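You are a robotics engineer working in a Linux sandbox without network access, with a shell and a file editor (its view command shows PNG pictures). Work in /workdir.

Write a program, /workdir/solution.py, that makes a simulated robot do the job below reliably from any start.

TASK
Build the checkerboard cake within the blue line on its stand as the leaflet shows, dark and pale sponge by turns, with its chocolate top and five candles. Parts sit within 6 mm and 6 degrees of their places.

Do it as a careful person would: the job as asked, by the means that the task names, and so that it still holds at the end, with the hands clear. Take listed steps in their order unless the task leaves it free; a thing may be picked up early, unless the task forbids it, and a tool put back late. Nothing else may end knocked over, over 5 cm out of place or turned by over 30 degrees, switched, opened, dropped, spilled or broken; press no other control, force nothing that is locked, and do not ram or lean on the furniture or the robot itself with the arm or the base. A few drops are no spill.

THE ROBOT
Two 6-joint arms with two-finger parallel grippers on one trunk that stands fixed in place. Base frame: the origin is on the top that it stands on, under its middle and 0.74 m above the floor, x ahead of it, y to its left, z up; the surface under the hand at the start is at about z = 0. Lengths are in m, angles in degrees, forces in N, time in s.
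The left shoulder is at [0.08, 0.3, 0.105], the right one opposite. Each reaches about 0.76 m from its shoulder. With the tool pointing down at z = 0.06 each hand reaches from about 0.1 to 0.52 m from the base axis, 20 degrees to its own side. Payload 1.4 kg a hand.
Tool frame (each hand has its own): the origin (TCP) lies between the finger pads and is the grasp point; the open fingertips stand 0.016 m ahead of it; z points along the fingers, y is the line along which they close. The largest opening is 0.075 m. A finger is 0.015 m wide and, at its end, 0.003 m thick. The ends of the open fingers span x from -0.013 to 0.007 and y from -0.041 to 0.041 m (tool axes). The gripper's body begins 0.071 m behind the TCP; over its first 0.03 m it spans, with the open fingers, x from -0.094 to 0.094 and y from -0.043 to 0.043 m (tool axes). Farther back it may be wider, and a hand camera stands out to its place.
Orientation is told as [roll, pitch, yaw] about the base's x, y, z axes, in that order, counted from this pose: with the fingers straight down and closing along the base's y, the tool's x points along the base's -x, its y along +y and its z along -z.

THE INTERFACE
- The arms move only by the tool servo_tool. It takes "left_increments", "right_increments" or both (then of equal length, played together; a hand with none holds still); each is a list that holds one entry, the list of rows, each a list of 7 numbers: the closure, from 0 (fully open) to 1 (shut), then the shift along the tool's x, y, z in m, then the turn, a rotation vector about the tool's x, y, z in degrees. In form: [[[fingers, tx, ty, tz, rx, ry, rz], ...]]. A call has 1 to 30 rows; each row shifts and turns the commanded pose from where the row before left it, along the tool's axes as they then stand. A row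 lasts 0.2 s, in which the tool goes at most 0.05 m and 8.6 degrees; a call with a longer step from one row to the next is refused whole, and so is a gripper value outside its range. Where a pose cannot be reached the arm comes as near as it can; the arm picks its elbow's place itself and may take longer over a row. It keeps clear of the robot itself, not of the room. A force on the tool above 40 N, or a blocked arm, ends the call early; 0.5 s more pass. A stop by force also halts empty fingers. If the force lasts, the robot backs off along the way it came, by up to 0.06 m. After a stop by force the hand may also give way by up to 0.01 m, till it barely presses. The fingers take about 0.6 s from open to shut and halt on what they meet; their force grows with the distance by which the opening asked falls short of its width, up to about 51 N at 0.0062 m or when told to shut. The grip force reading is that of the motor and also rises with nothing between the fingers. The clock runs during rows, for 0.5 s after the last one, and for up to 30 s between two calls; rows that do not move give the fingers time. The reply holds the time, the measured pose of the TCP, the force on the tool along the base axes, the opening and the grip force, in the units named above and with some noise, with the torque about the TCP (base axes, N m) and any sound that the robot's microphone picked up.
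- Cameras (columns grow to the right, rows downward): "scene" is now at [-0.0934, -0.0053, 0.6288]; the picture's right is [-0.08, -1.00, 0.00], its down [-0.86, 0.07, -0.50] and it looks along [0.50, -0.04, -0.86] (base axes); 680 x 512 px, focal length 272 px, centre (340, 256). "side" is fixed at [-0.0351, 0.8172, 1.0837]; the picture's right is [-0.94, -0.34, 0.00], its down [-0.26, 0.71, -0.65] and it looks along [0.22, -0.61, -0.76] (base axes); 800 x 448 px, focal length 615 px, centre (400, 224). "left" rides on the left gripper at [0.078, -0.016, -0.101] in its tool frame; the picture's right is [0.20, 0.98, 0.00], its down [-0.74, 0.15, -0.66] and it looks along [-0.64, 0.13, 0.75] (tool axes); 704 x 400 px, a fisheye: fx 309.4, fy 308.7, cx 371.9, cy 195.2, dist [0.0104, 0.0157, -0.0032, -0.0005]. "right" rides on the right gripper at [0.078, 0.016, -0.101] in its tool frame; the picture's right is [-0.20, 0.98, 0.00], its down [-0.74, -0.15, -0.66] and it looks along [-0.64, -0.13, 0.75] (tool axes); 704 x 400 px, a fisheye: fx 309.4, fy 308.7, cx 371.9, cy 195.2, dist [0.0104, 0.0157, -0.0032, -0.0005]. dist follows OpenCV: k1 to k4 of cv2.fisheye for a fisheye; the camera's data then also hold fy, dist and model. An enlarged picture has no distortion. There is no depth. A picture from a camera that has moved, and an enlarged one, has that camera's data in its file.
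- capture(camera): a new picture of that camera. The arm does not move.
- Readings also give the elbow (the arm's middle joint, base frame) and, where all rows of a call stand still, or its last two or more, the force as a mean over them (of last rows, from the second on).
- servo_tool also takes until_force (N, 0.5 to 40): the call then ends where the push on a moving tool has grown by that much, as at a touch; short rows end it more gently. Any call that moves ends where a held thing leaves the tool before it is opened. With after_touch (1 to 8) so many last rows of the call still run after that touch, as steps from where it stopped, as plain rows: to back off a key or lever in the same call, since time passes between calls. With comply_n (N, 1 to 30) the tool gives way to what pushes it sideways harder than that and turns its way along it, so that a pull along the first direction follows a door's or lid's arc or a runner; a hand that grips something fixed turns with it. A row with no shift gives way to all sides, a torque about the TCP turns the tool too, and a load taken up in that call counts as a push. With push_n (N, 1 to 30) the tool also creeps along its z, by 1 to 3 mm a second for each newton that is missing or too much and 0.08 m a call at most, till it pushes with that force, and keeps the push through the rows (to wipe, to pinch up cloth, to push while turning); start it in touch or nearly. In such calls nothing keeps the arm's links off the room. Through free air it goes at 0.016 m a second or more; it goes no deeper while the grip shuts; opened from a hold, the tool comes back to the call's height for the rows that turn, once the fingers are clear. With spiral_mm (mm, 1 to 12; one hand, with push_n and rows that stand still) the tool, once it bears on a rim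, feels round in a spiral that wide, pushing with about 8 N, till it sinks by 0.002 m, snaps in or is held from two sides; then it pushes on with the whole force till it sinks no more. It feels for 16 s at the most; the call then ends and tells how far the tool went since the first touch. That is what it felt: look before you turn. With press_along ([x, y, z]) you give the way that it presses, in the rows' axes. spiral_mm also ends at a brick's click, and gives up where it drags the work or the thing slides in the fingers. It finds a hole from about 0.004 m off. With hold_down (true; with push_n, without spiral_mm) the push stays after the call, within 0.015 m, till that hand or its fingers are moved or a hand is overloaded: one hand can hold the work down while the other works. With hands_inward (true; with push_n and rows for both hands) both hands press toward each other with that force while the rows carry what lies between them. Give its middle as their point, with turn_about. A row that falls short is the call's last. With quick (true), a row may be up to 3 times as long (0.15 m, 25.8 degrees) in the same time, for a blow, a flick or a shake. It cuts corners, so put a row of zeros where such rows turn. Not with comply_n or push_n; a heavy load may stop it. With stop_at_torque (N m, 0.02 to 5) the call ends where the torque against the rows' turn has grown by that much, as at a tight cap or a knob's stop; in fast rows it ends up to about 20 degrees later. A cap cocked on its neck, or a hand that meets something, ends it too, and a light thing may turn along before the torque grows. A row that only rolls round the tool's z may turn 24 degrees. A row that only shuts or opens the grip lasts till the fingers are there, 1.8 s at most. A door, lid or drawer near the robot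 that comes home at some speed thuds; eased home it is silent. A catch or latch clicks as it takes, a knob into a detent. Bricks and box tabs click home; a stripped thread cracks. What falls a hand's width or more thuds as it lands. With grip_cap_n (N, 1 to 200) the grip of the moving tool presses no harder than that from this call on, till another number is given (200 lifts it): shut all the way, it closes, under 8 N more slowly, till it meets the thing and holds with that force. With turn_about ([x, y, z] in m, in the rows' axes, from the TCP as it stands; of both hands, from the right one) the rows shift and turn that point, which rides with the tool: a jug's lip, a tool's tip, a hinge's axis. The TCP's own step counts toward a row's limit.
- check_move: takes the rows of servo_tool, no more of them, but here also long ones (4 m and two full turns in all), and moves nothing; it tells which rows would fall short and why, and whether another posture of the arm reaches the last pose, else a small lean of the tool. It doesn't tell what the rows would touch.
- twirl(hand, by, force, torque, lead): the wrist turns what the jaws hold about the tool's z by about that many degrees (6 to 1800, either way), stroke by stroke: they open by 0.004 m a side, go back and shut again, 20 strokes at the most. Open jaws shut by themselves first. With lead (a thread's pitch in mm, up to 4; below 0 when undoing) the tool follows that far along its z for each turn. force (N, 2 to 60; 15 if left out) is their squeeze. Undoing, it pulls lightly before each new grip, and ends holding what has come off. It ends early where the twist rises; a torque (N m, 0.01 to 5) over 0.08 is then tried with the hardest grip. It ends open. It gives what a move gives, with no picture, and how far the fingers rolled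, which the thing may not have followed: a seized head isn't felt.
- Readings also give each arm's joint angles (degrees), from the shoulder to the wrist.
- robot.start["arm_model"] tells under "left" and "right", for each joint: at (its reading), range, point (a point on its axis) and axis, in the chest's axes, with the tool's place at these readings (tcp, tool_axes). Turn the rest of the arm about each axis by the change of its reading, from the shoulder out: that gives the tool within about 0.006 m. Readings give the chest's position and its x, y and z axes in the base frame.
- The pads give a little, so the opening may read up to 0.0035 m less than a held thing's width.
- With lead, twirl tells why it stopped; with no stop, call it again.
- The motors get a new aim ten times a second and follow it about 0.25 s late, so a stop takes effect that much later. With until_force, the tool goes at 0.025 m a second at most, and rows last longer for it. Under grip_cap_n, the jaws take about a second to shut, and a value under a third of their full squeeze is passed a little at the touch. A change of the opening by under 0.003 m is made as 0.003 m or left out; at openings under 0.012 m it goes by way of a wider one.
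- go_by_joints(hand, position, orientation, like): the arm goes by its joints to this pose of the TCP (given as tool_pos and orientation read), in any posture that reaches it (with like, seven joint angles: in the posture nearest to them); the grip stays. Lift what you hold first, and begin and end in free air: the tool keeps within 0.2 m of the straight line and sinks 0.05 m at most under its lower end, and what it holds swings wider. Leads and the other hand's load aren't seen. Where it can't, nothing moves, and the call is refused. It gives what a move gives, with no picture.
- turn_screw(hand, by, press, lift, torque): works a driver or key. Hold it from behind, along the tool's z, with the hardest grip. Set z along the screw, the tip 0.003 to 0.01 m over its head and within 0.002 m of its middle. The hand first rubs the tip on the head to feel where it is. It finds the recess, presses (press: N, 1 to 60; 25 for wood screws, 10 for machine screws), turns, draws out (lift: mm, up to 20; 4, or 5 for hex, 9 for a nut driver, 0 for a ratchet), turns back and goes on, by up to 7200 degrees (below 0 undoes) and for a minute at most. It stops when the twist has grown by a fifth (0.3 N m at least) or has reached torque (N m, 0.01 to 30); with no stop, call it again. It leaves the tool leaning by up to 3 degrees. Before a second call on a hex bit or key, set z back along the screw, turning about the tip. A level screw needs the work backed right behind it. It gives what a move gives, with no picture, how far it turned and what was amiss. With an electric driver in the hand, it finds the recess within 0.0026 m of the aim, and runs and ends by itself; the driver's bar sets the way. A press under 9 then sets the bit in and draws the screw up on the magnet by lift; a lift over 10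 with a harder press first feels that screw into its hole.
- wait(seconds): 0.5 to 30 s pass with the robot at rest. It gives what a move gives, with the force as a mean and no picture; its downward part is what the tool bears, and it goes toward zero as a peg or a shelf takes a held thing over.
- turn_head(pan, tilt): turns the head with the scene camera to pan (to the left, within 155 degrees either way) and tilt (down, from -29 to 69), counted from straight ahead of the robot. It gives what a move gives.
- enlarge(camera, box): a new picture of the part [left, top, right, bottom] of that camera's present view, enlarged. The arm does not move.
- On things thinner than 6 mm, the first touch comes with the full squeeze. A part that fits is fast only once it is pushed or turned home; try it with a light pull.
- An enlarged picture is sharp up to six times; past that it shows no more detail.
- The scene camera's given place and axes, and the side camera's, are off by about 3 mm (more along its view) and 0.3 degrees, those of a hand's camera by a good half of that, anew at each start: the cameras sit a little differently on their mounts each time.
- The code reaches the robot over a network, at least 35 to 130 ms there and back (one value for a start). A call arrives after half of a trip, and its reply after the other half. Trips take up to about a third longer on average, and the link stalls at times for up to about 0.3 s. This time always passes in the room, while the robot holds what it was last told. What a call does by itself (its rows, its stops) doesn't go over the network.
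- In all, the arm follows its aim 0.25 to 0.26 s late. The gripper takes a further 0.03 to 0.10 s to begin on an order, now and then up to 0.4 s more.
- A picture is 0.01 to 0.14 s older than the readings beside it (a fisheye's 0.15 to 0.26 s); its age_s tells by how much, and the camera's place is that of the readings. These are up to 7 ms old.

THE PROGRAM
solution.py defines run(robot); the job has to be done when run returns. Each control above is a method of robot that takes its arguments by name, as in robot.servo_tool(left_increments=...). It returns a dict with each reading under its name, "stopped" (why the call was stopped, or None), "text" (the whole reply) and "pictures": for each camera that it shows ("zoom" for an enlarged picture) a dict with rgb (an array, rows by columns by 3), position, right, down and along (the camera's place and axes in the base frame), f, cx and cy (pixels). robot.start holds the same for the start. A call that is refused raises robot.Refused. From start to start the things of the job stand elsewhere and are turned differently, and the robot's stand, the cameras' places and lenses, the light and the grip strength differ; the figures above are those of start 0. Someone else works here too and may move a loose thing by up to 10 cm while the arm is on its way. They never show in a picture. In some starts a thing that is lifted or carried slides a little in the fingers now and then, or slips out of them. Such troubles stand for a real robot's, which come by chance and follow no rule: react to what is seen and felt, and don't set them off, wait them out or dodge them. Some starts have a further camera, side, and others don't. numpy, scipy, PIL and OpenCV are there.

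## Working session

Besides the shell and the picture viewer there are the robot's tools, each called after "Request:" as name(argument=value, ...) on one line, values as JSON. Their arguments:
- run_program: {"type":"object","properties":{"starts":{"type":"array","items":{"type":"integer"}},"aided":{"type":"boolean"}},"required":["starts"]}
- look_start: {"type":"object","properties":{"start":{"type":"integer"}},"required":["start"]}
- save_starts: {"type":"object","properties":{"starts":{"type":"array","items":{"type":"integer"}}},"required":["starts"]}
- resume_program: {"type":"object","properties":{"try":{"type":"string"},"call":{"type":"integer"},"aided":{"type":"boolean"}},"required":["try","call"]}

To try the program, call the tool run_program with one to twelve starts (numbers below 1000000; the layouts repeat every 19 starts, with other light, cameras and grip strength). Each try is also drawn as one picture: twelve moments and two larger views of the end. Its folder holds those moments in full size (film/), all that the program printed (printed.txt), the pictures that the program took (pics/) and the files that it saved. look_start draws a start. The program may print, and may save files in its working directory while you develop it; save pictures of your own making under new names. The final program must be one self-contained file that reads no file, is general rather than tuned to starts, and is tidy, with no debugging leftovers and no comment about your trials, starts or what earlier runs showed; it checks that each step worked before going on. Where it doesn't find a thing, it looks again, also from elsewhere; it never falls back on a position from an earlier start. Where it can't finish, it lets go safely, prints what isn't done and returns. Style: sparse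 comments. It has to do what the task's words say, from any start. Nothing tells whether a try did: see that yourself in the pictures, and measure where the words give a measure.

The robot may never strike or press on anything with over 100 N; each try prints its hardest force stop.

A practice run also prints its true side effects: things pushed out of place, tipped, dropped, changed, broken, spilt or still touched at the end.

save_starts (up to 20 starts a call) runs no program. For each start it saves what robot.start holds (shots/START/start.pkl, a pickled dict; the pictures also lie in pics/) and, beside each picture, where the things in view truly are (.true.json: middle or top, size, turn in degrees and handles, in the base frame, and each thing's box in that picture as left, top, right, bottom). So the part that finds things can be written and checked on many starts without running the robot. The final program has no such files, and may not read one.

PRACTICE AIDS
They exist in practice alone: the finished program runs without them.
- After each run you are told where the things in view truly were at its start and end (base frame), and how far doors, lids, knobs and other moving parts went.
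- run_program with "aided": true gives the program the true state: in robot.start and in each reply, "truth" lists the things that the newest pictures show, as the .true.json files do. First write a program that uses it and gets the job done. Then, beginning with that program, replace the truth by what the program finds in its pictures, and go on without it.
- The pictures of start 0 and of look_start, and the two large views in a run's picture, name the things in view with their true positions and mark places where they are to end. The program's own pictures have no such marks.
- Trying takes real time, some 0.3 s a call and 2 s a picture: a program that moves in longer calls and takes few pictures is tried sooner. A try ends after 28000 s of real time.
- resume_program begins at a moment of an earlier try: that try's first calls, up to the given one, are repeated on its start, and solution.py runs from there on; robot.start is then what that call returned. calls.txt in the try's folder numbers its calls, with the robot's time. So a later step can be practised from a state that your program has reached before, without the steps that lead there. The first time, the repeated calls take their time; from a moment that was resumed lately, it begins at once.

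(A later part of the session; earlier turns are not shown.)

```bash
cd /workdir; cat src/e_baker.py | head -420
```

```text
# ---------------------------------------------------------------- the job

# Where the pads lie (from the axis, over the foot); opening on the way in, on the part, as asked and to let go; force.
Hold = namedtuple('Hold', 'side height ready width asked free force')
HOLDS = {'large': Hold(0.06035, 0.0085, 0.043, 0.0233, 0., 0.033, 9.),  # by the wall
         'small': Hold(0., 0.0105, 0.012, 0.030, 0.035, 0.018, 200.),  # from inside, with the fingers' backs
         'round': Hold(0., 0.0195, 0.066, 0.0468, 0., 0.053, 2.5),  # by the upper half, which stays above the ring
         'top': Hold(0., 0.0145, 0.058, 0.038, 0., 0.048, 6.),
         'candle': Hold(0., 0.048, 0.03, 0.0078, 0., 0.02, 8.)}
# A small ring that is only moved about on the board can also be taken by its wall.
WALL = Hold(0.036, 0.012, 0.043, 0.0235, 0., 0.033, 7.)
# Heights over a part's place: where it is lined up, then the stops on its way down. It is let go at the last.
STOPS = {'large': (0.007, -0.001), 'small': (0.033, 0.016, 0.001), 'round': (0.031, 0.016), 'top': (0.008, -0.003),
         'candle': (0.025, 0.01, 0.003)}
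EASE = {'large': (0., 0.002), 'small': (0., 0.002), 'round': (0.0015, 0.00066), 'top': (0., 0.002), 'candle': (0.0006, 0.0012)}
NESTED = ('small', 'round', 'candle')
LIFT = 0.04
LEVEL = np.array([0.002, 0.002, 1e-5])
SPINS = np.arange(-180, 180, 12)
Plan = namedtuple('Plan', 'cost arm thing hold grip')


class Baker(Table):
    """Plans the grips and moves the parts."""

    def __init__(self, robot):
        super().__init__(robot)
        self.tries, self.failed = 0, []

    def grips(self, kind, goal):
        """Ways to hold this kind of part, as (hold, tool pose in the part's axes, cost)."""
        for hold in [HOLDS[kind]] + [WALL] * (kind == 'small' and bool(goal.p[2] < PLATE_Z - LAYER)):
            for side in {hold.side, -hold.side}:
                for lean in range(0, 48, 4):
                    yield hold, Pose([0, side, hold.height], attitude(0, lean)) * Pose(-PAD), ((lean - 12) / 14) ** 2

    def approach(self, arm, thing, pose, grip, spins, width, watched=False):
        """The easiest spin of the grip about the thing at this pose, as (cost, grip), or None."""
        options, points, spare = [], arm.points(width), -1 if arm.held else 3
        if thing.kind == 'small':
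            points = points[(norm(grip.at(points)[:, :2]) > thing.radius) | (grip.at(points)[:, 2] > LAYER)]
        for spin in spins:
            tool = pose.spun(spin) * grip
            if abs(wrap(heading(tool.axis - tool.R[:, 0]) - heading(pose.p - arm.foot))) < 110:
                joints = [arm.solve(tool, spare), arm.solve(tool.shifted(LIFT * pose.axis), spare - 1.5)]
                if joints[0] is not None and joints[1] is not None:
                    parallax = angle(pose.p - self.head['position'], pose.p - tool.at(arm.lens.p))
                    cost = ((joints[0][4:] / [25, 60]) ** 2).sum() + 2 * ramp(joints[0][2], 65, 35)
                    cost += 3 * sum(norm(tool.p - other.p) < 0.03 and norm(turn_vector(tool.R.T @ other.R)) < 0.45
                                    for other in self.failed if not arm.held)
                    options.append((cost + 2 * watched * ramp(parallax, 28, 8), tool, joints))
        best = None
        for cost, tool, joints in sorted(options, key=lambda option: option[0]):
            if best and cost > best[0]:
                break
            play = min(map(arm.leeway, joints))
            cost += 8 * ramp(self.room(tool.shifted(0.01 * UP).at(points), thing), 0.011, 0.002) ** 2
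            cost += 8 * ramp(play, 0.03, 0.008) ** 2
            if (not best or cost < best[0]) and play > 0.008 and self.room(tool.at(points), thing) > 0.001:
                best = cost, pose.inverse() * tool
        return best

    def arrival(self, arm, thing, hold, grip, goal):
        """The easiest way to stand at the goal with the thing in this grip, as (cost, grip), or None."""
        spins = np.arange(5) * 72 if thing.kind == 'top' else SPINS
        return self.approach(arm, thing, goal, grip, spins, max(hold.free, hold.width), thing.kind != 'small')

    def overhang(self, thing):
        """The shift that gets a thing out from under the stand's plate."""
        away = (thing.pose.p - self.stand.pose.p) * [1, 1, 0]
        depth = PLATE_R + thing.radius + 0.006 - norm(away)
        return unit(away) * max(depth, 0) * (thing.pose.p[2] < PLATE_Z - LAYER)

    def plan(self, thing, goal):
        """The easiest way to bring the thing to this goal in one go."""
        plans = [Plan(np.inf, None, thing, None, None)]
        for arm, other in zip(self.arms, self.arms[::-1]):
            crowding = 10 * ramp(norm(thing.pose.p - other.foot), 0.18, 0.14)
            for hold, grip, cost in self.grips(thing.kind, goal):
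                pick = self.approach(arm, thing, thing.pose, grip, SPINS, max(hold.ready, hold.width))
                place = pick and self.arrival(arm, thing, hold, pick[1], goal.shifted(0.008 * unit(goal.p - arm.foot)))
                if place:
                    cost += pick[0] + place[0] + crowding + (not arm.sightings) + 2 * self.overhang(thing).any()
                    plans.append(Plan(cost, arm, thing, hold, pick[1]))
        return min(plans, key=lambda plan: plan.cost)

    def free_spots(self, thing, apart=0.03):
        """Places on the board where the thing would fit, the nearest and roomiest first."""
        rows = self.home.p[0] + np.arange(thing.radius - 0.2, 0.04, 0.01)
        grid = ground_points(rows, np.arange(self.ends[0], self.ends[-1] + 0.005, 0.01), BOARD_Z).reshape(-1, 3)
        gaps = np.min([norm((grid - other.pose.p)[:, :2]) - other.radius for other in self.others(thing) + self.fixed], 0)
        gaps -= thing.radius
        spots = []
        for i in np.argsort(norm(grid - thing.pose.p) + 6 * np.maximum(0.03 - gaps, 0)):
            if gaps[i] > 0.005 and all(norm(grid[i] - spot.p) > apart for spot in spots):
                spots.append(Pose(grid[i]))
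        return spots

    def route(self, thing, goal):
        """The easiest way to the goal, as (cost, plan, the spot where the thing is put down on the way, or None)."""
        direct = self.plan(thing, goal)
        routes = [(direct.cost, direct, None)]
        for spot in self.free_spots(thing, 0.07)[:10] if direct.cost > 6 else []:
            first = self.plan(thing, spot)
            if first.arm:
                pose, thing.pose = thing.pose, spot
                routes.append((first.cost + self.plan(thing, goal).cost + 3, first, spot))
                thing.pose = pose
        return min(routes, key=lambda route: route[0])

    def locate(self, arm, thing, tilt, first=False):
        """Measures a thing where it is expected."""
        guess, shift = thing, 0.003 if thing.kind == 'candle' else 0.008
        views = arm.look(*[thing] * (thing.kind == 'candle' and not first))
        if thing.kind == 'candle' and first:
            for _, seen in upright_candles(views[0], thing.pose.p, 0.02, thing.pose.p[2])[:1]:
                guess = seen
        fit = fit_part(views, guess, self.others(thing), shift, tilt)
        note('  locate', thing, fit.quality, fit.count, (fit.pose.p - thing.pose.p) * 1e3, np.degrees(fit.pose.axis[:2]), fit.spread[:3] * 1e3, miss(fit.things[0]))  #dev
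        if fit.quality < 0.45 or fit.count < 25:
            raise Trouble(f'the {thing} is not where it was')
        R = align(thing.pose.axis, fit.pose.axis) @ thing.pose.R
        thing.pose = fit.pose if thing.kind == 'top' else Pose(fit.pose.p, R)

    def watch(self, arm, *also):
        """Pictures of the held part. A candle is too slim to be measured without enlarging."""
        return arm.look(*[arm.load, *also] * (arm.held.kind == 'candle'))

    def check_hold(self, arm, views, first=False, sunk=False):
        """Measures how the thing sits in the fingers, in which it may have slid or swung.

        Too little is seen of a part that has sunk into its hole to search for it: it is only followed.
        """
        kind, by_wall = arm.held.kind, arm.hold.side > 0
        good = 0.6 if kind in ('top', 'candle') else 0.7

        def attempt(change, shift, tilt, wind=True):
            held = arm.held.put(arm.pose * Pose(PAD) * change * Pose(-PAD) * arm.held.pose)
            return fit_part(views, held, self.others(), shift, tilt, arm.pose, arm.squash, wind)

        steady = kind in ('round', 'candle') and not first
        fit = attempt(Pose(0 * UP), *((0.0006, 2.) if steady else (0.002, 4.)), first)
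        if not sunk and (fit.quality < good or norm(fit.pose.p - arm.load.pose.p) > (0.0008 if steady else 0.002)):
            sag = -0.005 * arm.pose.R[2]
            droop = np.array([np.sign(arm.held.pose.p[1]), 0, 0] if by_wall else [0, 1, 0])
            angles = (0, 10, 25, 45, 70, 90) if by_wall else (0, 8, -8, 20, -20, 35, -35)
            fits = [attempt(Pose(sag * (a == 0 or by_wall), turn(np.radians(a) * droop)), 0.003, 8.) for a in angles]
            note('  slid?', fit.quality, fit.count, [(round(f.quality, 2), int(f.count)) for f in fits])  #dev
            best = max(fits, key=lambda fit: fit.quality ** 2 * fit.count)
            fit = best if best.quality ** 2 * best.count > 1.15 * fit.quality ** 2 * fit.count else fit
        note('  held', fit.quality, fit.count, (arm.pose.local(fit.pose.p) - arm.held.pose.p) * 1e3, np.degrees(fit.pose.axis[:2]), fit.spread[:3] * 1e3, arm.width * 1e3, fit.squash, miss(fit.things[0]))  #dev
        if (fit.quality < 0.5 * good or fit.count < 15) and not (sunk and kind == 'round'):
            raise Trouble(f'the {arm.held} is not seen in the hand')
        arm.held.pose, arm.squash = arm.pose.inverse() * fit.pose, fit.squash

    def holding(self, arm):
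        width = arm.hold.width
        return abs(arm.width - width) < 0.0037 if arm.hold.asked else 0.6 * width - 0.0012 < arm.width < width + 0.004

    def reach_for(self, arm, thing, hold, grip):
        """Brings the open fingers around the thing."""
        tilt = 6. if thing.kind == 'small' or thing.pose.axis[2] < 0.9999 else 1.5 if thing.kind == 'candle' else 0.7
        arm.closure = 1 - hold.ready / OPEN
        self.travel(arm, arm.reach((thing.pose * grip).shifted(LIFT * thing.pose.axis)))
        _, stand = self.sight_cake(quality=0.6, count=50)
        if stand and norm(stand.p - self.stand.pose.p) > 0.025:
            raise Trouble('the stand has been moved')
        self.locate(arm, thing, tilt, True)
        self.failed.append(thing.pose * grip)
        for height in (0.026, 0, 0):
            arm.settle((thing.pose * grip).shifted(height * thing.pose.axis), 0.0012 + height / 20)
            self.locate(arm, thing, tilt)
            off = norm(arm.pose.p - thing.pose.at(grip.p))
            if off < 0.0025:
                break
        if off > (0.007 if hold.asked else 0.005):
            raise Trouble(f'the fingers are not around the {thing}')
        self.failed.pop()

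    def pick(self, arm, thing, hold, grip):
        self.reach_for(arm, thing, hold, grip)
        if thing.kind == 'round':
            # Jaws that come from far are too fast at the touch, and dent it.
            arm.fingers(hold.width + 0.008, 200.)
        for extra in range(6):
            arm.fingers(hold.asked, hold.force + extra)
            # The top is heavy: it slides out unless its knob is seen to give by 5 mm.
            if thing.kind != 'top' or arm.width < hold.width - 0.005:
                break
        note('  gripped', arm.width * 1e3, Log.me.last[arm.side + '_grip_force'])  #dev
        self.loose.remove(thing)
        self.stray = None
        arm.hold, arm.held, arm.bias = hold, thing.put(arm.pose.inverse() * thing.pose), np.zeros(3)
        arm.squash = None if hold.asked or thing.kind == 'candle' else min(arm.width / hold.width, 0.92)
        if not self.holding(arm):
            raise Trouble(f'the fingers missed the {thing}')
        if self.overhang(thing).any():
            arm.move(arm.tool(arm.aim).shifted(self.overhang(thing) + 0.003 * UP), 0.004)
        arm.move(arm.tool(arm.aim).shifted(0.03 * thing.pose.axis))
        self.check_hold(arm, self.watch(arm), True)
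        pad, meant = arm.held.pose.local(PAD), grip.at(PAD)
        note('  slid', (norm(pad[:2]) - norm(meant[:2])) * 1e3, (pad[2] - meant[2]) * 1e3)  #dev
        if np.hypot(norm(pad[:2]) - norm(meant[:2]), pad[2] - meant[2]) > 0.008 and thing.kind != 'candle':
            raise Trouble(f'the {thing} has slid in the fingers')

    def release(self, arm):
        """Lets go, backs off and returns the thing at the pose where it was left."""
        thing = arm.load
        arm.fingers(arm.hold.free)
        self.back_off(arm)
        return thing

    def back_off(self, arm):
        arm.held = None
        arm.play(arm.steps([arm.raised(arm.aim, arm.pose.p[2] + h) for h in (0.018, 0.035)], 0.012))

    def set_down(self, arm, spots):
        """Puts the held thing on the first of these spots that the hand can reach, as level as it can."""
        grip = arm.held.pose.inverse()
        tilt = align(UP, arm.load.pose.axis)
        for share in (0, 0.3, 0.6, 1):
            for spot in spots:
                thing = arm.held.put(Pose(spot.p, turn(share * turn_vector(tilt))))
                goal = thing.pose.shifted((spot.p[2] - thing.hull()[:, 2].min()) * UP)
                way = self.arrival(arm, arm.held, arm.hold, grip, goal.shifted(0.003 * UP))
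                if way:
                    self.travel(arm, arm.reach((goal * way[1]).shifted(0.03 * UP)))
                    with suppress(Trouble):
                        self.check_hold(arm, self.watch(arm))
                    arm.ease((spot.p[2] - arm.load.hull()[:, 2].min()) * UP, pace=0.003)
                    thing = self.release(arm)
                    self.loose.append(thing.put(Pose(np.r_[thing.pose.p[:2], spot.p[2]], align(thing.pose.axis, UP) @ thing.pose.R)))
                    return
        raise Trouble(f'there is no place to put the {arm.held} down')

    def sockets(self):
        """The candles' places, the farthest first."""
        ray = min((self.home.p - arm.foot for arm in self.arms), key=norm)
        return [Pose(self.cake[10].pose.at(hole - HOLE_DEPTH * UP), self.stand.pose.R) for hole in HOLES[np.argsort(-HOLES @ ray)]]

    def goal(self):
        """Where the next part belongs."""
        index, level = len(self.cake) - 1, self.stand.pose.R
        kind = PARTS[index][0]
        if kind == 'candle':
            return next(s for s in self.sockets() if all(norm(s.p - candle.pose.p) > 0.02 for candle in self.cake[11:]))
        if kind in ('small', 'round'):
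            return Pose(self.cake[-1].pose.p, level)
        return self.stand.pose * Pose(index // 3 * LAYER * UP)

    def check_cake(self, views, hiding):
        """Measures where the cake is, and where the part that takes the next one lies within it."""
        fit = self.fit_cake(views, self.stand.pose.p, hiding)
        note('  cake', fit.quality, fit.count, (fit.pose.p - self.stand.pose.p) * 1e3, np.degrees(fit.pose.axis[:2]), fit.spread[:3] * 1e3, miss(fit.things[0]))  #dev
        if fit.quality > 0.4:
            self.move_cake(fit.pose)
        elif not any(thing.kind == 'top' for thing in hiding) or fit.count > 40 * fit.quality:
            raise Trouble('the cake is not where it was')
        last = self.cake[:11][-1]
        if last.kind in ('large', 'small', 'top'):
            fit = Fit(views, [last], hiding + self.others(last), LEVEL, 0.01, COARSE[1:])
            note('  last', fit.quality, fit.count, (fit.pose.p - last.pose.p) * 1e3, 'rel', self.stand.pose.local(fit.pose.p) * 1e3, heading(fit.pose.R[:, 0]), fit.spread[:3] * 1e3, miss(fit.things[0]))  #dev
            if fit.quality > 0.4:
                self.move_cake(fit.pose, self.cake.index(last))

    def top_layer(self):
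        """The sponges that are open to view."""
        return self.cake[(len(self.cake) - 2) // 3 * 3 + 1:] if 1 < len(self.cake) < 11 else []

    def seat(self, view):
        """Adds the next part to the cake if the picture shows it in its place."""
        kind, tone = PARTS[len(self.cake) - 1]
        goal, nested = self.goal(), kind in NESTED
        shift = np.array([0.0003, 0.0003, 0.005] if nested else [0.004, 0.004, 0.0006])
        fit = fit_part([view], Thing(kind, tone, goal), self.others(), shift, 3.)
        off = goal.local(fit.pose.p)
        askew = max(angle(fit.pose.axis, goal.axis), abs(heading(goal.R.T @ fit.pose.R[:, 0])) * (kind == 'top'))
        self.cake.append(fit.things[0].put(Pose(goal.at(off * [1, 1, 0]), align(fit.pose.axis, goal.axis) @ fit.pose.R)))
        shares = [colour_share(view, part, self.others(part)) for part in self.top_layer()]
        note('  seat', fit.quality, fit.count, off * 1e3, askew, np.array(shares) * 100, miss(fit.things[0]))  #dev
        placed = norm(off) < (0.004 if nested else min(0.0024 + 0.0004 * self.tries, 0.0042)) and askew < (6 if nested else 3)
        if placed and fit.quality > (0.25 if nested else 0.5) and min(shares, default=1) > 0.9:
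            self.tries, self.failed = 0, []
            return True
        self.cake.pop()
        return False

    def find_place(self, views, load):
        """Where the pictures show the place for this held part."""
        self.check_cake(views, [load])
        if load.kind == 'candle':
            fit = Fit(views[-1:], [Thing('hole', None, self.goal())], [load, *self.cake[11:]], LEVEL / 2, 0.01, FINE[2:])
            note('  hole', fit.quality, fit.count, (fit.pose.p - self.goal().p) * 1e3)  #dev
            if fit.quality > 0.5 and fit.count > 20:
                return fit.pose
        return self.goal()

    def measure(self, arm, sunk=False):
        """The poses of the held part and of its place, from one and the same view."""
        views = self.watch(arm, Thing('hole', None, self.goal()))
        self.check_hold(arm, views, sunk=sunk)
        load = arm.load.put(squashed(arm.pose, arm.squash or 1) * arm.load.pose)
        return arm.load.pose, self.find_place(views, load).shifted(-arm.bias)

    def cross_check(self, arm, held, goal, resting=False):
        """Corrects the place by a picture from the head, above all along the hand camera's line of sight."""
        view, record = self.close_up(), [thing.pose for thing in self.cake]
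        load = arm.held.put(squashed(arm.pose, arm.squash or 1) * held)
        with suppress(Trouble):
            shift = self.find_place([view], load).p - goal.p
            seen = arm.held.put(held.shifted(shift))
            for _ in range(2):
                fit = fit_part([view], seen, self.others(), 0.002, 0.5, arm.pose.shifted(shift), arm.squash)
                seen = fit.things[0]
            ray, sight = unit(held.p - view.eye), unit(held.p - arm.pose.at(arm.lens.p))
            across = np.eye(3) - np.outer(ray, ray)
            gap = np.r_[across @ (seen.pose.p - held.p - shift), resting * (goal.p - held.p)[2]]
            known = np.vstack([across, resting * UP])
            doubt = np.outer(sight, sight) + np.eye(3) * {'top': 1., 'large': 0.4}.get(load.kind, 0.02)
            step = doubt @ known.T @ np.linalg.solve(known @ doubt @ known.T + 0.015 * np.eye(4), gap)
            note('  cross', fit.quality, fit.count, 'gap', gap * 1e3, 'step', step * 1e3, 'parallax', angle(ray, sight), fit.squash)  #dev
            if fit.quality > 0.5 and fit.count > 25 and norm(arm.bias + step) < (0.01 if load.kind == 'top' else 0.006):
                arm.bias, goal = arm.bias + step, goal.shifted(-step)
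        for thing, pose in zip(self.cake, record):
            thing.pose = pose
        return goal

    def line_up(self, arm, hover):
        kind = arm.held.kind
        within = 0.0007 if kind in ('round', 'candle') else 0.0009
        for attempt in range(8):
            held, goal = self.measure(arm)
            if attempt == 1 and kind != 'small':
                goal = self.cross_check(arm, held, goal)
            error = goal.local(held.p) - hover * UP
            R = goal.spun(72 * round(heading(held.R[:, 0]) / 72)).R if kind == 'top' else align(held.axis, goal.axis) @ held.R
            askew = np.degrees(norm(turn_vector(held.R.T @ R)))
            note(' error', error * 1e3, askew, true_rel(arm.load, self))  #dev
            if attempt and norm(error[:2]) < within * (1 + attempt / 6) and abs(error[2]) < 0.003 and askew < 1.5 + attempt / 6:
                return held, goal
            arm.settle(Pose(goal.at(hover * UP), R) * arm.held.pose.inverse(), 0.8 * within)
        raise Trouble(f'the {arm.held} cannot be lined up')

    def lower(self, arm, held, goal, attempt):
        """Lowers the lined-up part and tells whether it can be let go there."""
        kind = arm.held.kind
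        _, *stops = STOPS[kind]
        for stop in stops + 2 * stops[-1:]:
            height = stop
            if kind == 'round':
                # The fingertips must be able to open above the ring.
                tips = held.local(arm.pose.at(arm.points(arm.width)))[:, 2].min()
                height = max(stop, LAYER + 0.004 - tips)
                if height > stop + 0.004:
                    raise Trouble(f'the {arm.held} is held too low')
            arm.ease(goal.at(height * UP) - held.p, *EASE[kind])
            try:
                held, goal = self.measure(arm, kind in NESTED)
            except Trouble:
                return False
            if kind == 'top':
                # The top hides nearly all of the cake from the hand.
                goal = self.cross_check(arm, held, goal, resting=True)
            *aside, above = goal.local(held.p) - height * UP
            tilt = angle(held.axis, goal.axis)
            note(' down', (goal.local(held.p) - height * UP) * 1e3, tilt, height * 1e3, true_rel(arm.load, self))  #dev
            if norm(aside) > (0.003 if kind in NESTED else 0.0016 + 0.0006 * attempt):
                return False
            if above > 0.006 or tilt > (2.6 if kind == 'round' else 6):
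                return False
            if stop == stops[-1] and -0.003 < above < {'round': 0.002, 'top': 0.005}.get(kind, 0.0035):
                return True
        return False

    def confirm(self, arm, thing):
        """Looks whether the part that the hand has just left lies in its place."""
        self.tries += 1
        self.loose.append(thing)
        view = self.inspect(arm, self.goal().p)
        self.loose.remove(thing)
        self.check_cake([view], [thing.put(self.goal())])
        if not self.seat(view):
            raise Trouble(f'the {thing} has not stayed in its place')

    def place(self, arm):
        hover, *stops = STOPS[arm.held.kind]
        goal = self.goal()
        way = self.arrival(arm, arm.held, arm.hold, arm.held.pose.inverse(), goal.shifted((max(stops[-1], 0) + 0.003) * UP))
        if not way:
            raise Trouble(f'the {arm.held} cannot be put in its place as it is held')
        self.travel(arm, arm.reach((goal * way[1]).shifted((hover + 0.018) * UP)))
        for attempt in range(4):
            if self.lower(arm, *self.line_up(arm, hover), attempt):
                return self.confirm(arm, self.release(arm))
            lift = hover + 0.004 - self.goal().local(arm.load.pose.p)[2]
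            arm.move(arm.tool(arm.aim).shifted(max(lift, 0.005) * UP))
        raise Trouble(f'the {arm.held} does not go down into its place')

    def prepare(self, plan):
        """Gets the other arm out of the way and tells whether the plan stands, which it does not after a calibration."""
        if not plan.arm:
            raise Trouble(f'no {plan.thing} is within reach')
        for arm in self.arms:
            if arm is not plan.arm:
                self.park(arm)
        if plan.arm.sightings:
            return True
        self.calibrate(plan.arm)
        return False

    def jammed(self, thing):
        aside = norm(self.goal().local(thing.pose.at(LAYER / 2 * UP))[:2])
        return thing.kind in ('small', 'round') and aside < 0.008 and angle(thing.pose.axis, UP) > 6

    def nudge(self, thing):
        """Presses lightly on the high edge of a part that is jammed askew in its ring, so that it drops in."""
        shift = (0.009 - thing.radius) * unit(thing.pose.axis * [1, 1, 0]) + 0.02 * UP
        mark = Thing('round', thing.tone, self.goal().shifted(shift))
        self.loose.remove(thing)
        plan = self.plan(mark, mark.pose)
```

```bash
cd /workdir; cat src/e_baker.py | tail -n +421; cat src/z_run.py; cat src/d_table.py
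```

```text
        self.loose.append(thing)
        note('PLAN nudge', plan.cost, shift * 1e3)  #dev
        if self.prepare(plan):
            arm, plan.arm.closure = plan.arm, 1.
            self.travel(arm, arm.reach((mark.pose * plan.grip).shifted(LIFT * UP)))
            self.check_cake(arm.look(), [thing])
            arm.settle((self.goal() * Pose(shift) * plan.grip).shifted(0.026 * UP), 0.002)
            arm.ease(-0.026 * UP)
            self.back_off(arm)
            self.loose.remove(thing)
            self.stray = None
            self.confirm(arm, thing)

    def add(self):
        """Fetches the next part and puts it in its place, or on a spot from where it can be put there."""
        if self.stray and self.jammed(self.stray) and self.tries < 4:
            return self.nudge(self.stray)
        part = Thing(*PARTS[len(self.cake) - 1], self.goal())
        goal = part.pose.shifted(max(STOPS[part.kind][-1], 0) * UP)
        things = [self.stray] if self.stray else [thing for thing in self.loose if str(thing) == str(part)]
        if not things:
            raise Trouble(f'no {part} is to be seen')
        cost, plan, spot = min((self.route(thing, goal) for thing in things), key=lambda route: route[0])
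        note('PLAN', plan.thing, plan.arm and plan.arm.side, cost, 'lean', plan.arm and angle(plan.grip.axis, -UP), 'wall' * (plan.hold == WALL), spot and spot.p)  #dev
        if self.prepare(plan):
            self.pick(plan.arm, plan.thing, plan.hold, plan.grip)
            if spot:
                self.set_down(plan.arm, [spot])
            else:
                self.place(plan.arm)

    def free_hands(self):
        for arm in self.arms:
            if arm.held and self.holding(arm):
                self.set_down(arm, self.free_spots(arm.load))
            elif arm.held:
                self.release(arm)
            elif arm.pose.p[2] < 0.08:
                self.back_off(arm)

    def find_stray(self, view):
        """The next part, if it lies on the stand or on the cake, but not in its place."""
        kind, tone = PARTS[len(self.cake) - 1]
        goal = self.goal().p
        feet = goal[2] + LAYER * np.array([0.5, 1] if kind in NESTED else [0])
        for fit in detect(view, kind, tone, goal, 0.08, feet, self.cake, 3, 12.):
            thing = fit.things[0]
            note('  stray?', fit.quality, fit.count, (fit.pose.p - goal) * 1e3, angle(fit.pose.axis, UP), miss(thing))  #dev
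            if abs(fit.pose.p[2] - feet[0]) < 0.03 and (kind == 'top' or colour_share(view, thing, self.cake) > 0.8):
                flat = angle(fit.pose.axis, UP) < 4 and abs(fit.pose.p[2] - feet[-1]) < 0.015
                return thing.put(levelled(fit.pose, view.eye, feet[-1])) if flat else thing

    def review(self):
        """Compares the record of the cake with a close picture from the head."""
        view = self.close_up()
        self.loose, self.stray = [], None
        with suppress(Trouble):
            self.check_cake([view], [])
        self.move_cake(levelled(self.stand.pose, view.eye, PLATE_Z))
        if len(self.cake) > 10:
            candles = [Thing('candle', None, socket) for socket in self.sockets()]
            note('  review', [round(float(blue_share(view, c)), 2) for c in candles], self.top_offset * 1e3)  #dev
            self.cake[11:] = [candle for candle in candles if blue_share(view, candle) > 0.25]
            if self.cake[11:] or self.top_offset < 0.005:
                return
            self.cake.pop()
        if self.seat(view):
            return
        self.stray = self.find_stray(view)
        for part in self.top_layer():
            share = colour_share(view, part, self.others(part) + [self.stray] * bool(self.stray))
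            note('  review', part, share)  #dev
            if share < 0.5 and not self.stray:
                del self.cake[self.cake.index(part):]
                self.stray = self.find_stray(view)
                break

    def take_stock(self):
        """Frees the hands and finds out how things stand."""
        self.free_hands()
        self.find_cake()
        self.review()
        if not self.done:
            self.survey()

    @property
    def top_offset(self):
        return norm(self.stand.pose.local(self.cake[10].pose.p)[:2])

    @property
    def done(self):
        return len(self.cake) > len(PARTS)
def run(robot):
    baker, rounds = Baker(robot), []
    while len(rounds) < 30 and rounds.count(len(baker.cake)) < 7:
        try:
            baker.take_stock()
            if baker.done:
                print('The cake is finished.' if baker.top_offset < 0.006 else 'Not done: the top has slid off centre.')
                return
            while not baker.done:
                baker.add()
        except (Trouble, robot.Refused) as trouble:
            print(f'Setback: {trouble}.')
        rounds.append(len(baker.cake))
    try:
        baker.free_hands()
        for arm in baker.arms:
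            baker.park(arm)
    except (Trouble, robot.Refused) as trouble:
        print(f'The hands could not be cleared: {trouble}.')
    print('Not done:', ', '.join(str(Thing(*part, None)) for part in PARTS[len(baker.cake) - 1:]) or 'the last check')
# ---------------------------------------------------------------- the table

LAYERS = [[('large', a), ('small', b), ('round', a)] for a, b in (('dark', 'pale'), ('pale', 'dark'), ('dark', 'pale'))]
PARTS = [*LAYERS[0], *LAYERS[1], *LAYERS[2], ('top', 'dark')] + [('candle', None)] * 5


class Table:
    """Keeps the map of the table and moves the arms over it."""

    def __init__(self, robot):
        self.robot = robot
        self.arms = [Arm(robot, side) for side in ('right', 'left')]
        self.head = robot.start['pictures']['scene']
        self.gain = white_balance(View(self.head), 0.)
        self.cake = [Thing('stand', None, Pose([0.42, -0.15, PLATE_Z]))]
        self.fixed = [Thing('post', None, Pose(p)) for p in (0 * UP, *(arm.foot for arm in self.arms))]
        self.loose, self.stray = [], None
        # The board is laid out around the place where the stand is first seen, and reaches as far as the parts lie.
        self.home, self.ends = None, []

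    @property
    def stand(self):
        return self.cake[0]

    def others(self, *skip):
        return [thing for thing in self.loose + self.cake if thing not in skip]

    def room(self, points, *skip):
        """The least distance of these points from the board, the leaflet and all things but the skipped ones."""
        x, _, z = points.T
        middle = (self.home or self.stand.pose).p[0]
        gaps = [z.min(), np.hypot(np.maximum(middle - 0.21 - x, 0), np.maximum(z - BOARD_Z, 0)).min(),
                (middle + np.minimum(0.13 + 0.55 * z, 0.2) - x).min()]
        for thing in self.others(*skip) + self.fixed:
            near = points[norm(points[:, :2] - thing.pose.p[:2]) < thing.radius + 0.08]
            gaps += [thing.gap(near).min()] if len(near) else []
        return min(gaps)

    def travel(self, arm, goal, margin=0.02):
        """Takes the hand to these joint angles, over whatever lies between."""
        points = arm.points(arm.width)
        if arm.held:
            points = np.vstack([points, arm.held.hull()])
        low = min(arm.tool(q).p[2] for q in (arm.aim, goal))
        best = None
        for level in np.arange(low, 0.32, 0.015):
            ends = [arm.raised(q, level) for q in (arm.aim, goal)]
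            count = int(abs(ends[1] - ends[0]).max() / 2) + 2
            gap = min(self.room(arm.tool(q).at(points)) for q in np.linspace(*ends, count))
            if best is None or gap > best[0]:
                best = gap, ends
            if gap >= margin + 0.015 * bool(arm.held):
                break
        arm.play(arm.steps([*best[1], goal], 0.02 if arm.held else 0.035))

    def park(self, arm, swing=40., reach=0.27):
        """Holds the hand high, turned outward by `swing` degrees."""
        swing *= np.sign(arm.foot[1])
        pose = Pose(arm.foot, turn(UP * np.radians(swing))) * Pose([reach, 0, 0.23], attitude(0, 38))
        goal = arm.solve(pose, -2)
        if abs(goal - arm.aim).max() > 6:
            self.travel(arm, goal, 0.04 if self.home else 0.15)

    def scene(self, centre, span):
        """An enlarged picture from the head of the place within `span` of `centre`."""
        ray = centre - self.head['position']
        self.robot.turn_head(pan=float(heading(ray)), tilt=float(min(angle(ray, ray * [1, 1, 0]), 68)))
        half = min(self.head['f'] * span / norm(ray), 330)
        cx, cy = self.head['cx'], self.head['cy']
        box = [int(v) for v in (cx - half, cy - 0.75 * half, cx + half, cy + 0.75 * half)]
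        view = View(self.robot.enlarge(camera='scene', box=box)['pictures']['zoom'], self.gain)
        view.cover([block for arm in self.arms for block in arm.blocks()])
        return view

    def missing(self):
        wanted = PARTS[len(self.cake) - 1:]
        for thing in self.loose:
            wanted.remove((thing.kind, thing.tone))
        return wanted

    def inspect(self, arm, point, twist=0.):
        """A picture of this point from the hand, held well above it."""
        ray = (point - arm.foot) * [1, 1, 0]
        height = max(0.16, max(thing.hull()[:, 2].max() for thing in self.cake) + 0.07)
        for reach in np.arange(np.clip(norm(ray) - 0.035, 0.28, 0.45), 0.2, -0.02):
            for lean in range(16, 50, 4):
                goal = arm.solve(Pose(arm.foot + unit(ray) * reach + height * UP, attitude(heading(ray) + twist, lean)))
                if goal is not None:
                    self.travel(arm, goal, 0.035)
                    return arm.look()[0]
        raise Trouble(f'the {arm.side} hand cannot get a view')

    def fit_cake(self, views, place, hiding=(), shift=0.005):
        """Fits the outside of the cake, thought to stand level at this place, to the pictures."""
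        level, from_hand = Pose(place) * self.stand.pose.inverse(), views[0].dist is not None
        outer, inner = [], list(hiding)
        for thing in self.cake:
            fitted = thing.kind in ('stand', 'large') or thing.kind == 'top' and from_hand
            (outer if fitted else inner).append(thing.put(level * thing.pose))
        return Fit(views, outer, inner, shift, 0.7)

    def move_cake(self, pose, first=0):
        """Records a new pose for one part of the cake, which takes the later ones along."""
        motion = pose * self.cake[first].pose.inverse()
        for thing in self.cake[first:]:
            thing.pose = motion * thing.pose

    def close_up(self):
        return self.scene(self.stand.pose.p + 0.055 * UP, 0.155)

    def sight_cake(self, aside=0., quality=0.4, count=80):
        """One look for the stand from the head. Gives the picture and the stand's pose, or None."""
        centre = np.array([0.38, self.stand.pose.p[1] + aside, PLATE_Z])
        view = self.scene(centre, 0.28)
        places = [self.stand.pose.p] + [p for _, p in candidates(view, 'stand', None, centre, 0.25, PLATE_Z, 3)]
        fit = max((self.fit_cake([view], place, shift=0.015) for place in places),
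                  key=lambda fit: fit.quality * (fit.count > count))
        note('  stand', fit.quality, fit.count, fit.pose.p * 1e3, miss(fit.things[0]))  #dev
        return view, levelled(fit.pose, view.eye, PLATE_Z) if fit.quality > quality and fit.count > count else None

    def find_cake(self):
        """Finds the stand, and what is on it, moving the arms out of the line of sight if need be."""
        for swing in (40, 0, -30):
            for arm in self.arms:
                self.park(arm, swing)
            for aside in (0, 0.3, -0.3, 0.6):
                view, pose = self.sight_cake(aside)
                if pose:
                    self.move_cake(pose)
                    self.gain, self.home = white_balance(view, pose.p[1]), self.home or pose
                    return
        raise Trouble('the stand is nowhere to be seen')

    def scan(self, centre):
        """The loose parts in one picture from the head, as (score, thing)."""
        view = self.scene(centre, 0.28)
        view.cover([thing.hull() for thing in self.cake + [self.stray] if thing])
        found = []
        for kind, tone in set(PARTS[len(self.cake) - 1:]):
            if kind == 'candle':
                for score, thing in upright_candles(view, centre, 0.25, RACK_Z):
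                    fit = fit_part([view], thing, self.cake, 0.002, 1.)
                    note('  candle?', thing.pose.p * 1e3, score, fit.quality, fit.count)  #dev
                    found += [(100 * score, thing)] * bool(fit.quality > 0.4 and fit.count > 20)
                continue
            for fit in detect(view, kind, tone, centre, 0.25, [BOARD_Z], self.cake):
                pose = fit.pose
                if angle(pose.axis, UP) < 5:
                    pose = levelled(pose, view.eye, BOARD_Z if pose.p[0] > self.home.p[0] - 0.232 else 0.)
                if self.room(pose.p[None] + 0.03 * UP) > 0 and abs(fit.pose.p[2] - 0.015) < 0.035:
                    found.append((fit.quality * fit.count * (2 if kind == 'round' else 1), fit.things[0].put(pose)))
        return found

    def survey(self):
        """Maps the loose parts anew, moving the arms out of the line of sight till all have been seen well."""
        self.loose, found = [], [(1e4, self.stray)] * bool(self.stray)
        for arm in self.arms:
            self.park(arm)
        rounds = [(None, 0, 0, y) for y in (0, 0.3, -0.3)]
        rounds += [(arm, *place, np.sign(arm.foot[1]) * 0.3) for arm in self.arms for place in ((-50, 0.42), (0, 0.27))]
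        for index, (arm, swing, reach, y) in enumerate(rounds):
            if arm:
                self.park(arm, swing, reach)
            self.loose = []
            found += self.scan(np.array([0.32, self.stand.pose.p[1] + y, 0.02]))
            weakest = 1000
            for score, thing in sorted(found, key=lambda f: -f[0]):
                apart = all(norm((thing.pose.p - other.pose.p)[:2]) > 0.7 * max(thing.radius + other.radius, 0.03)
                            for other in self.loose)
                if apart and (thing.kind, thing.tone) in self.missing():
                    self.loose.append(thing)
                    weakest = min(weakest, score)
            note('survey', index, len(self.missing()), weakest)  #dev
            if not self.missing() and weakest > 60:
                break
        for arm in self.arms:
            self.park(arm)
        self.ends = self.ends or sorted(thing.pose.p[1] for thing in self.others())
        self.fixed += [Thing('holder', None, thing.pose) for thing in self.loose if thing.kind == 'candle'
                       and all(norm(thing.pose.p - other.pose.p) > 0.01 for other in self.fixed)]
        for t in self.loose: note(' ', t, t.pose.p * 1e3, angle(t.pose.axis, UP), miss(t))  #dev

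    def calibrate(self, arm):
        """Compares what the hand's camera sees of the larger things with the map, from several poses."""
        marks = [self.stand] + [thing for thing in self.loose if thing.kind != 'candle' and thing.pose.axis[2] > 0.9999]
        large = sorted((mark for mark in marks if mark.radius > 0.06), key=lambda m: norm(m.pose.p - arm.foot))
        views = []
        for mark, twist in [(mark, twist) for mark in large[:3] for twist in (-25, 25)]:
            view = self.inspect(arm, mark.pose.p, twist)
            views.append(view)
            span = 0.025 if len(arm.sightings) > 3 else 0.06
            for thing in marks:
                if angle(thing.pose.p - view.eye, view.pose.axis) < 40:
                    feet = thing.pose.p[2] + np.array([0, -0.25, 0.25]) * span
                    fits = detect(view, thing.kind, thing.tone, thing.pose.p, span, feet, self.others(thing), 1)
                    if fits and fits[0].quality > 0.6 and fits[0].count > 50:
                        seen = view.pose.inverse() * fits[0].pose
                        arm.sightings.append((arm.q, seen, thing.pose.p, 0.006 + 3 * fits[0].spread[3:5].max()))
                        note('  learn', thing, fits[0].quality, fits[0].count, (fits[0].pose.p - thing.pose.p) * 1e3, np.degrees(fits[0].pose.axis[:2]))  #dev
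            arm.learn()
        arm.find_tips(views)
        arm.learn()
        note('calibrated', arm.side, arm.error * np.repeat([1, 1e3], [6, 3]))  #dev
        if len(arm.sightings) < 3:
            arm.sightings = []
            raise Trouble(f'the {arm.side} hand camera does not find the parts')
```

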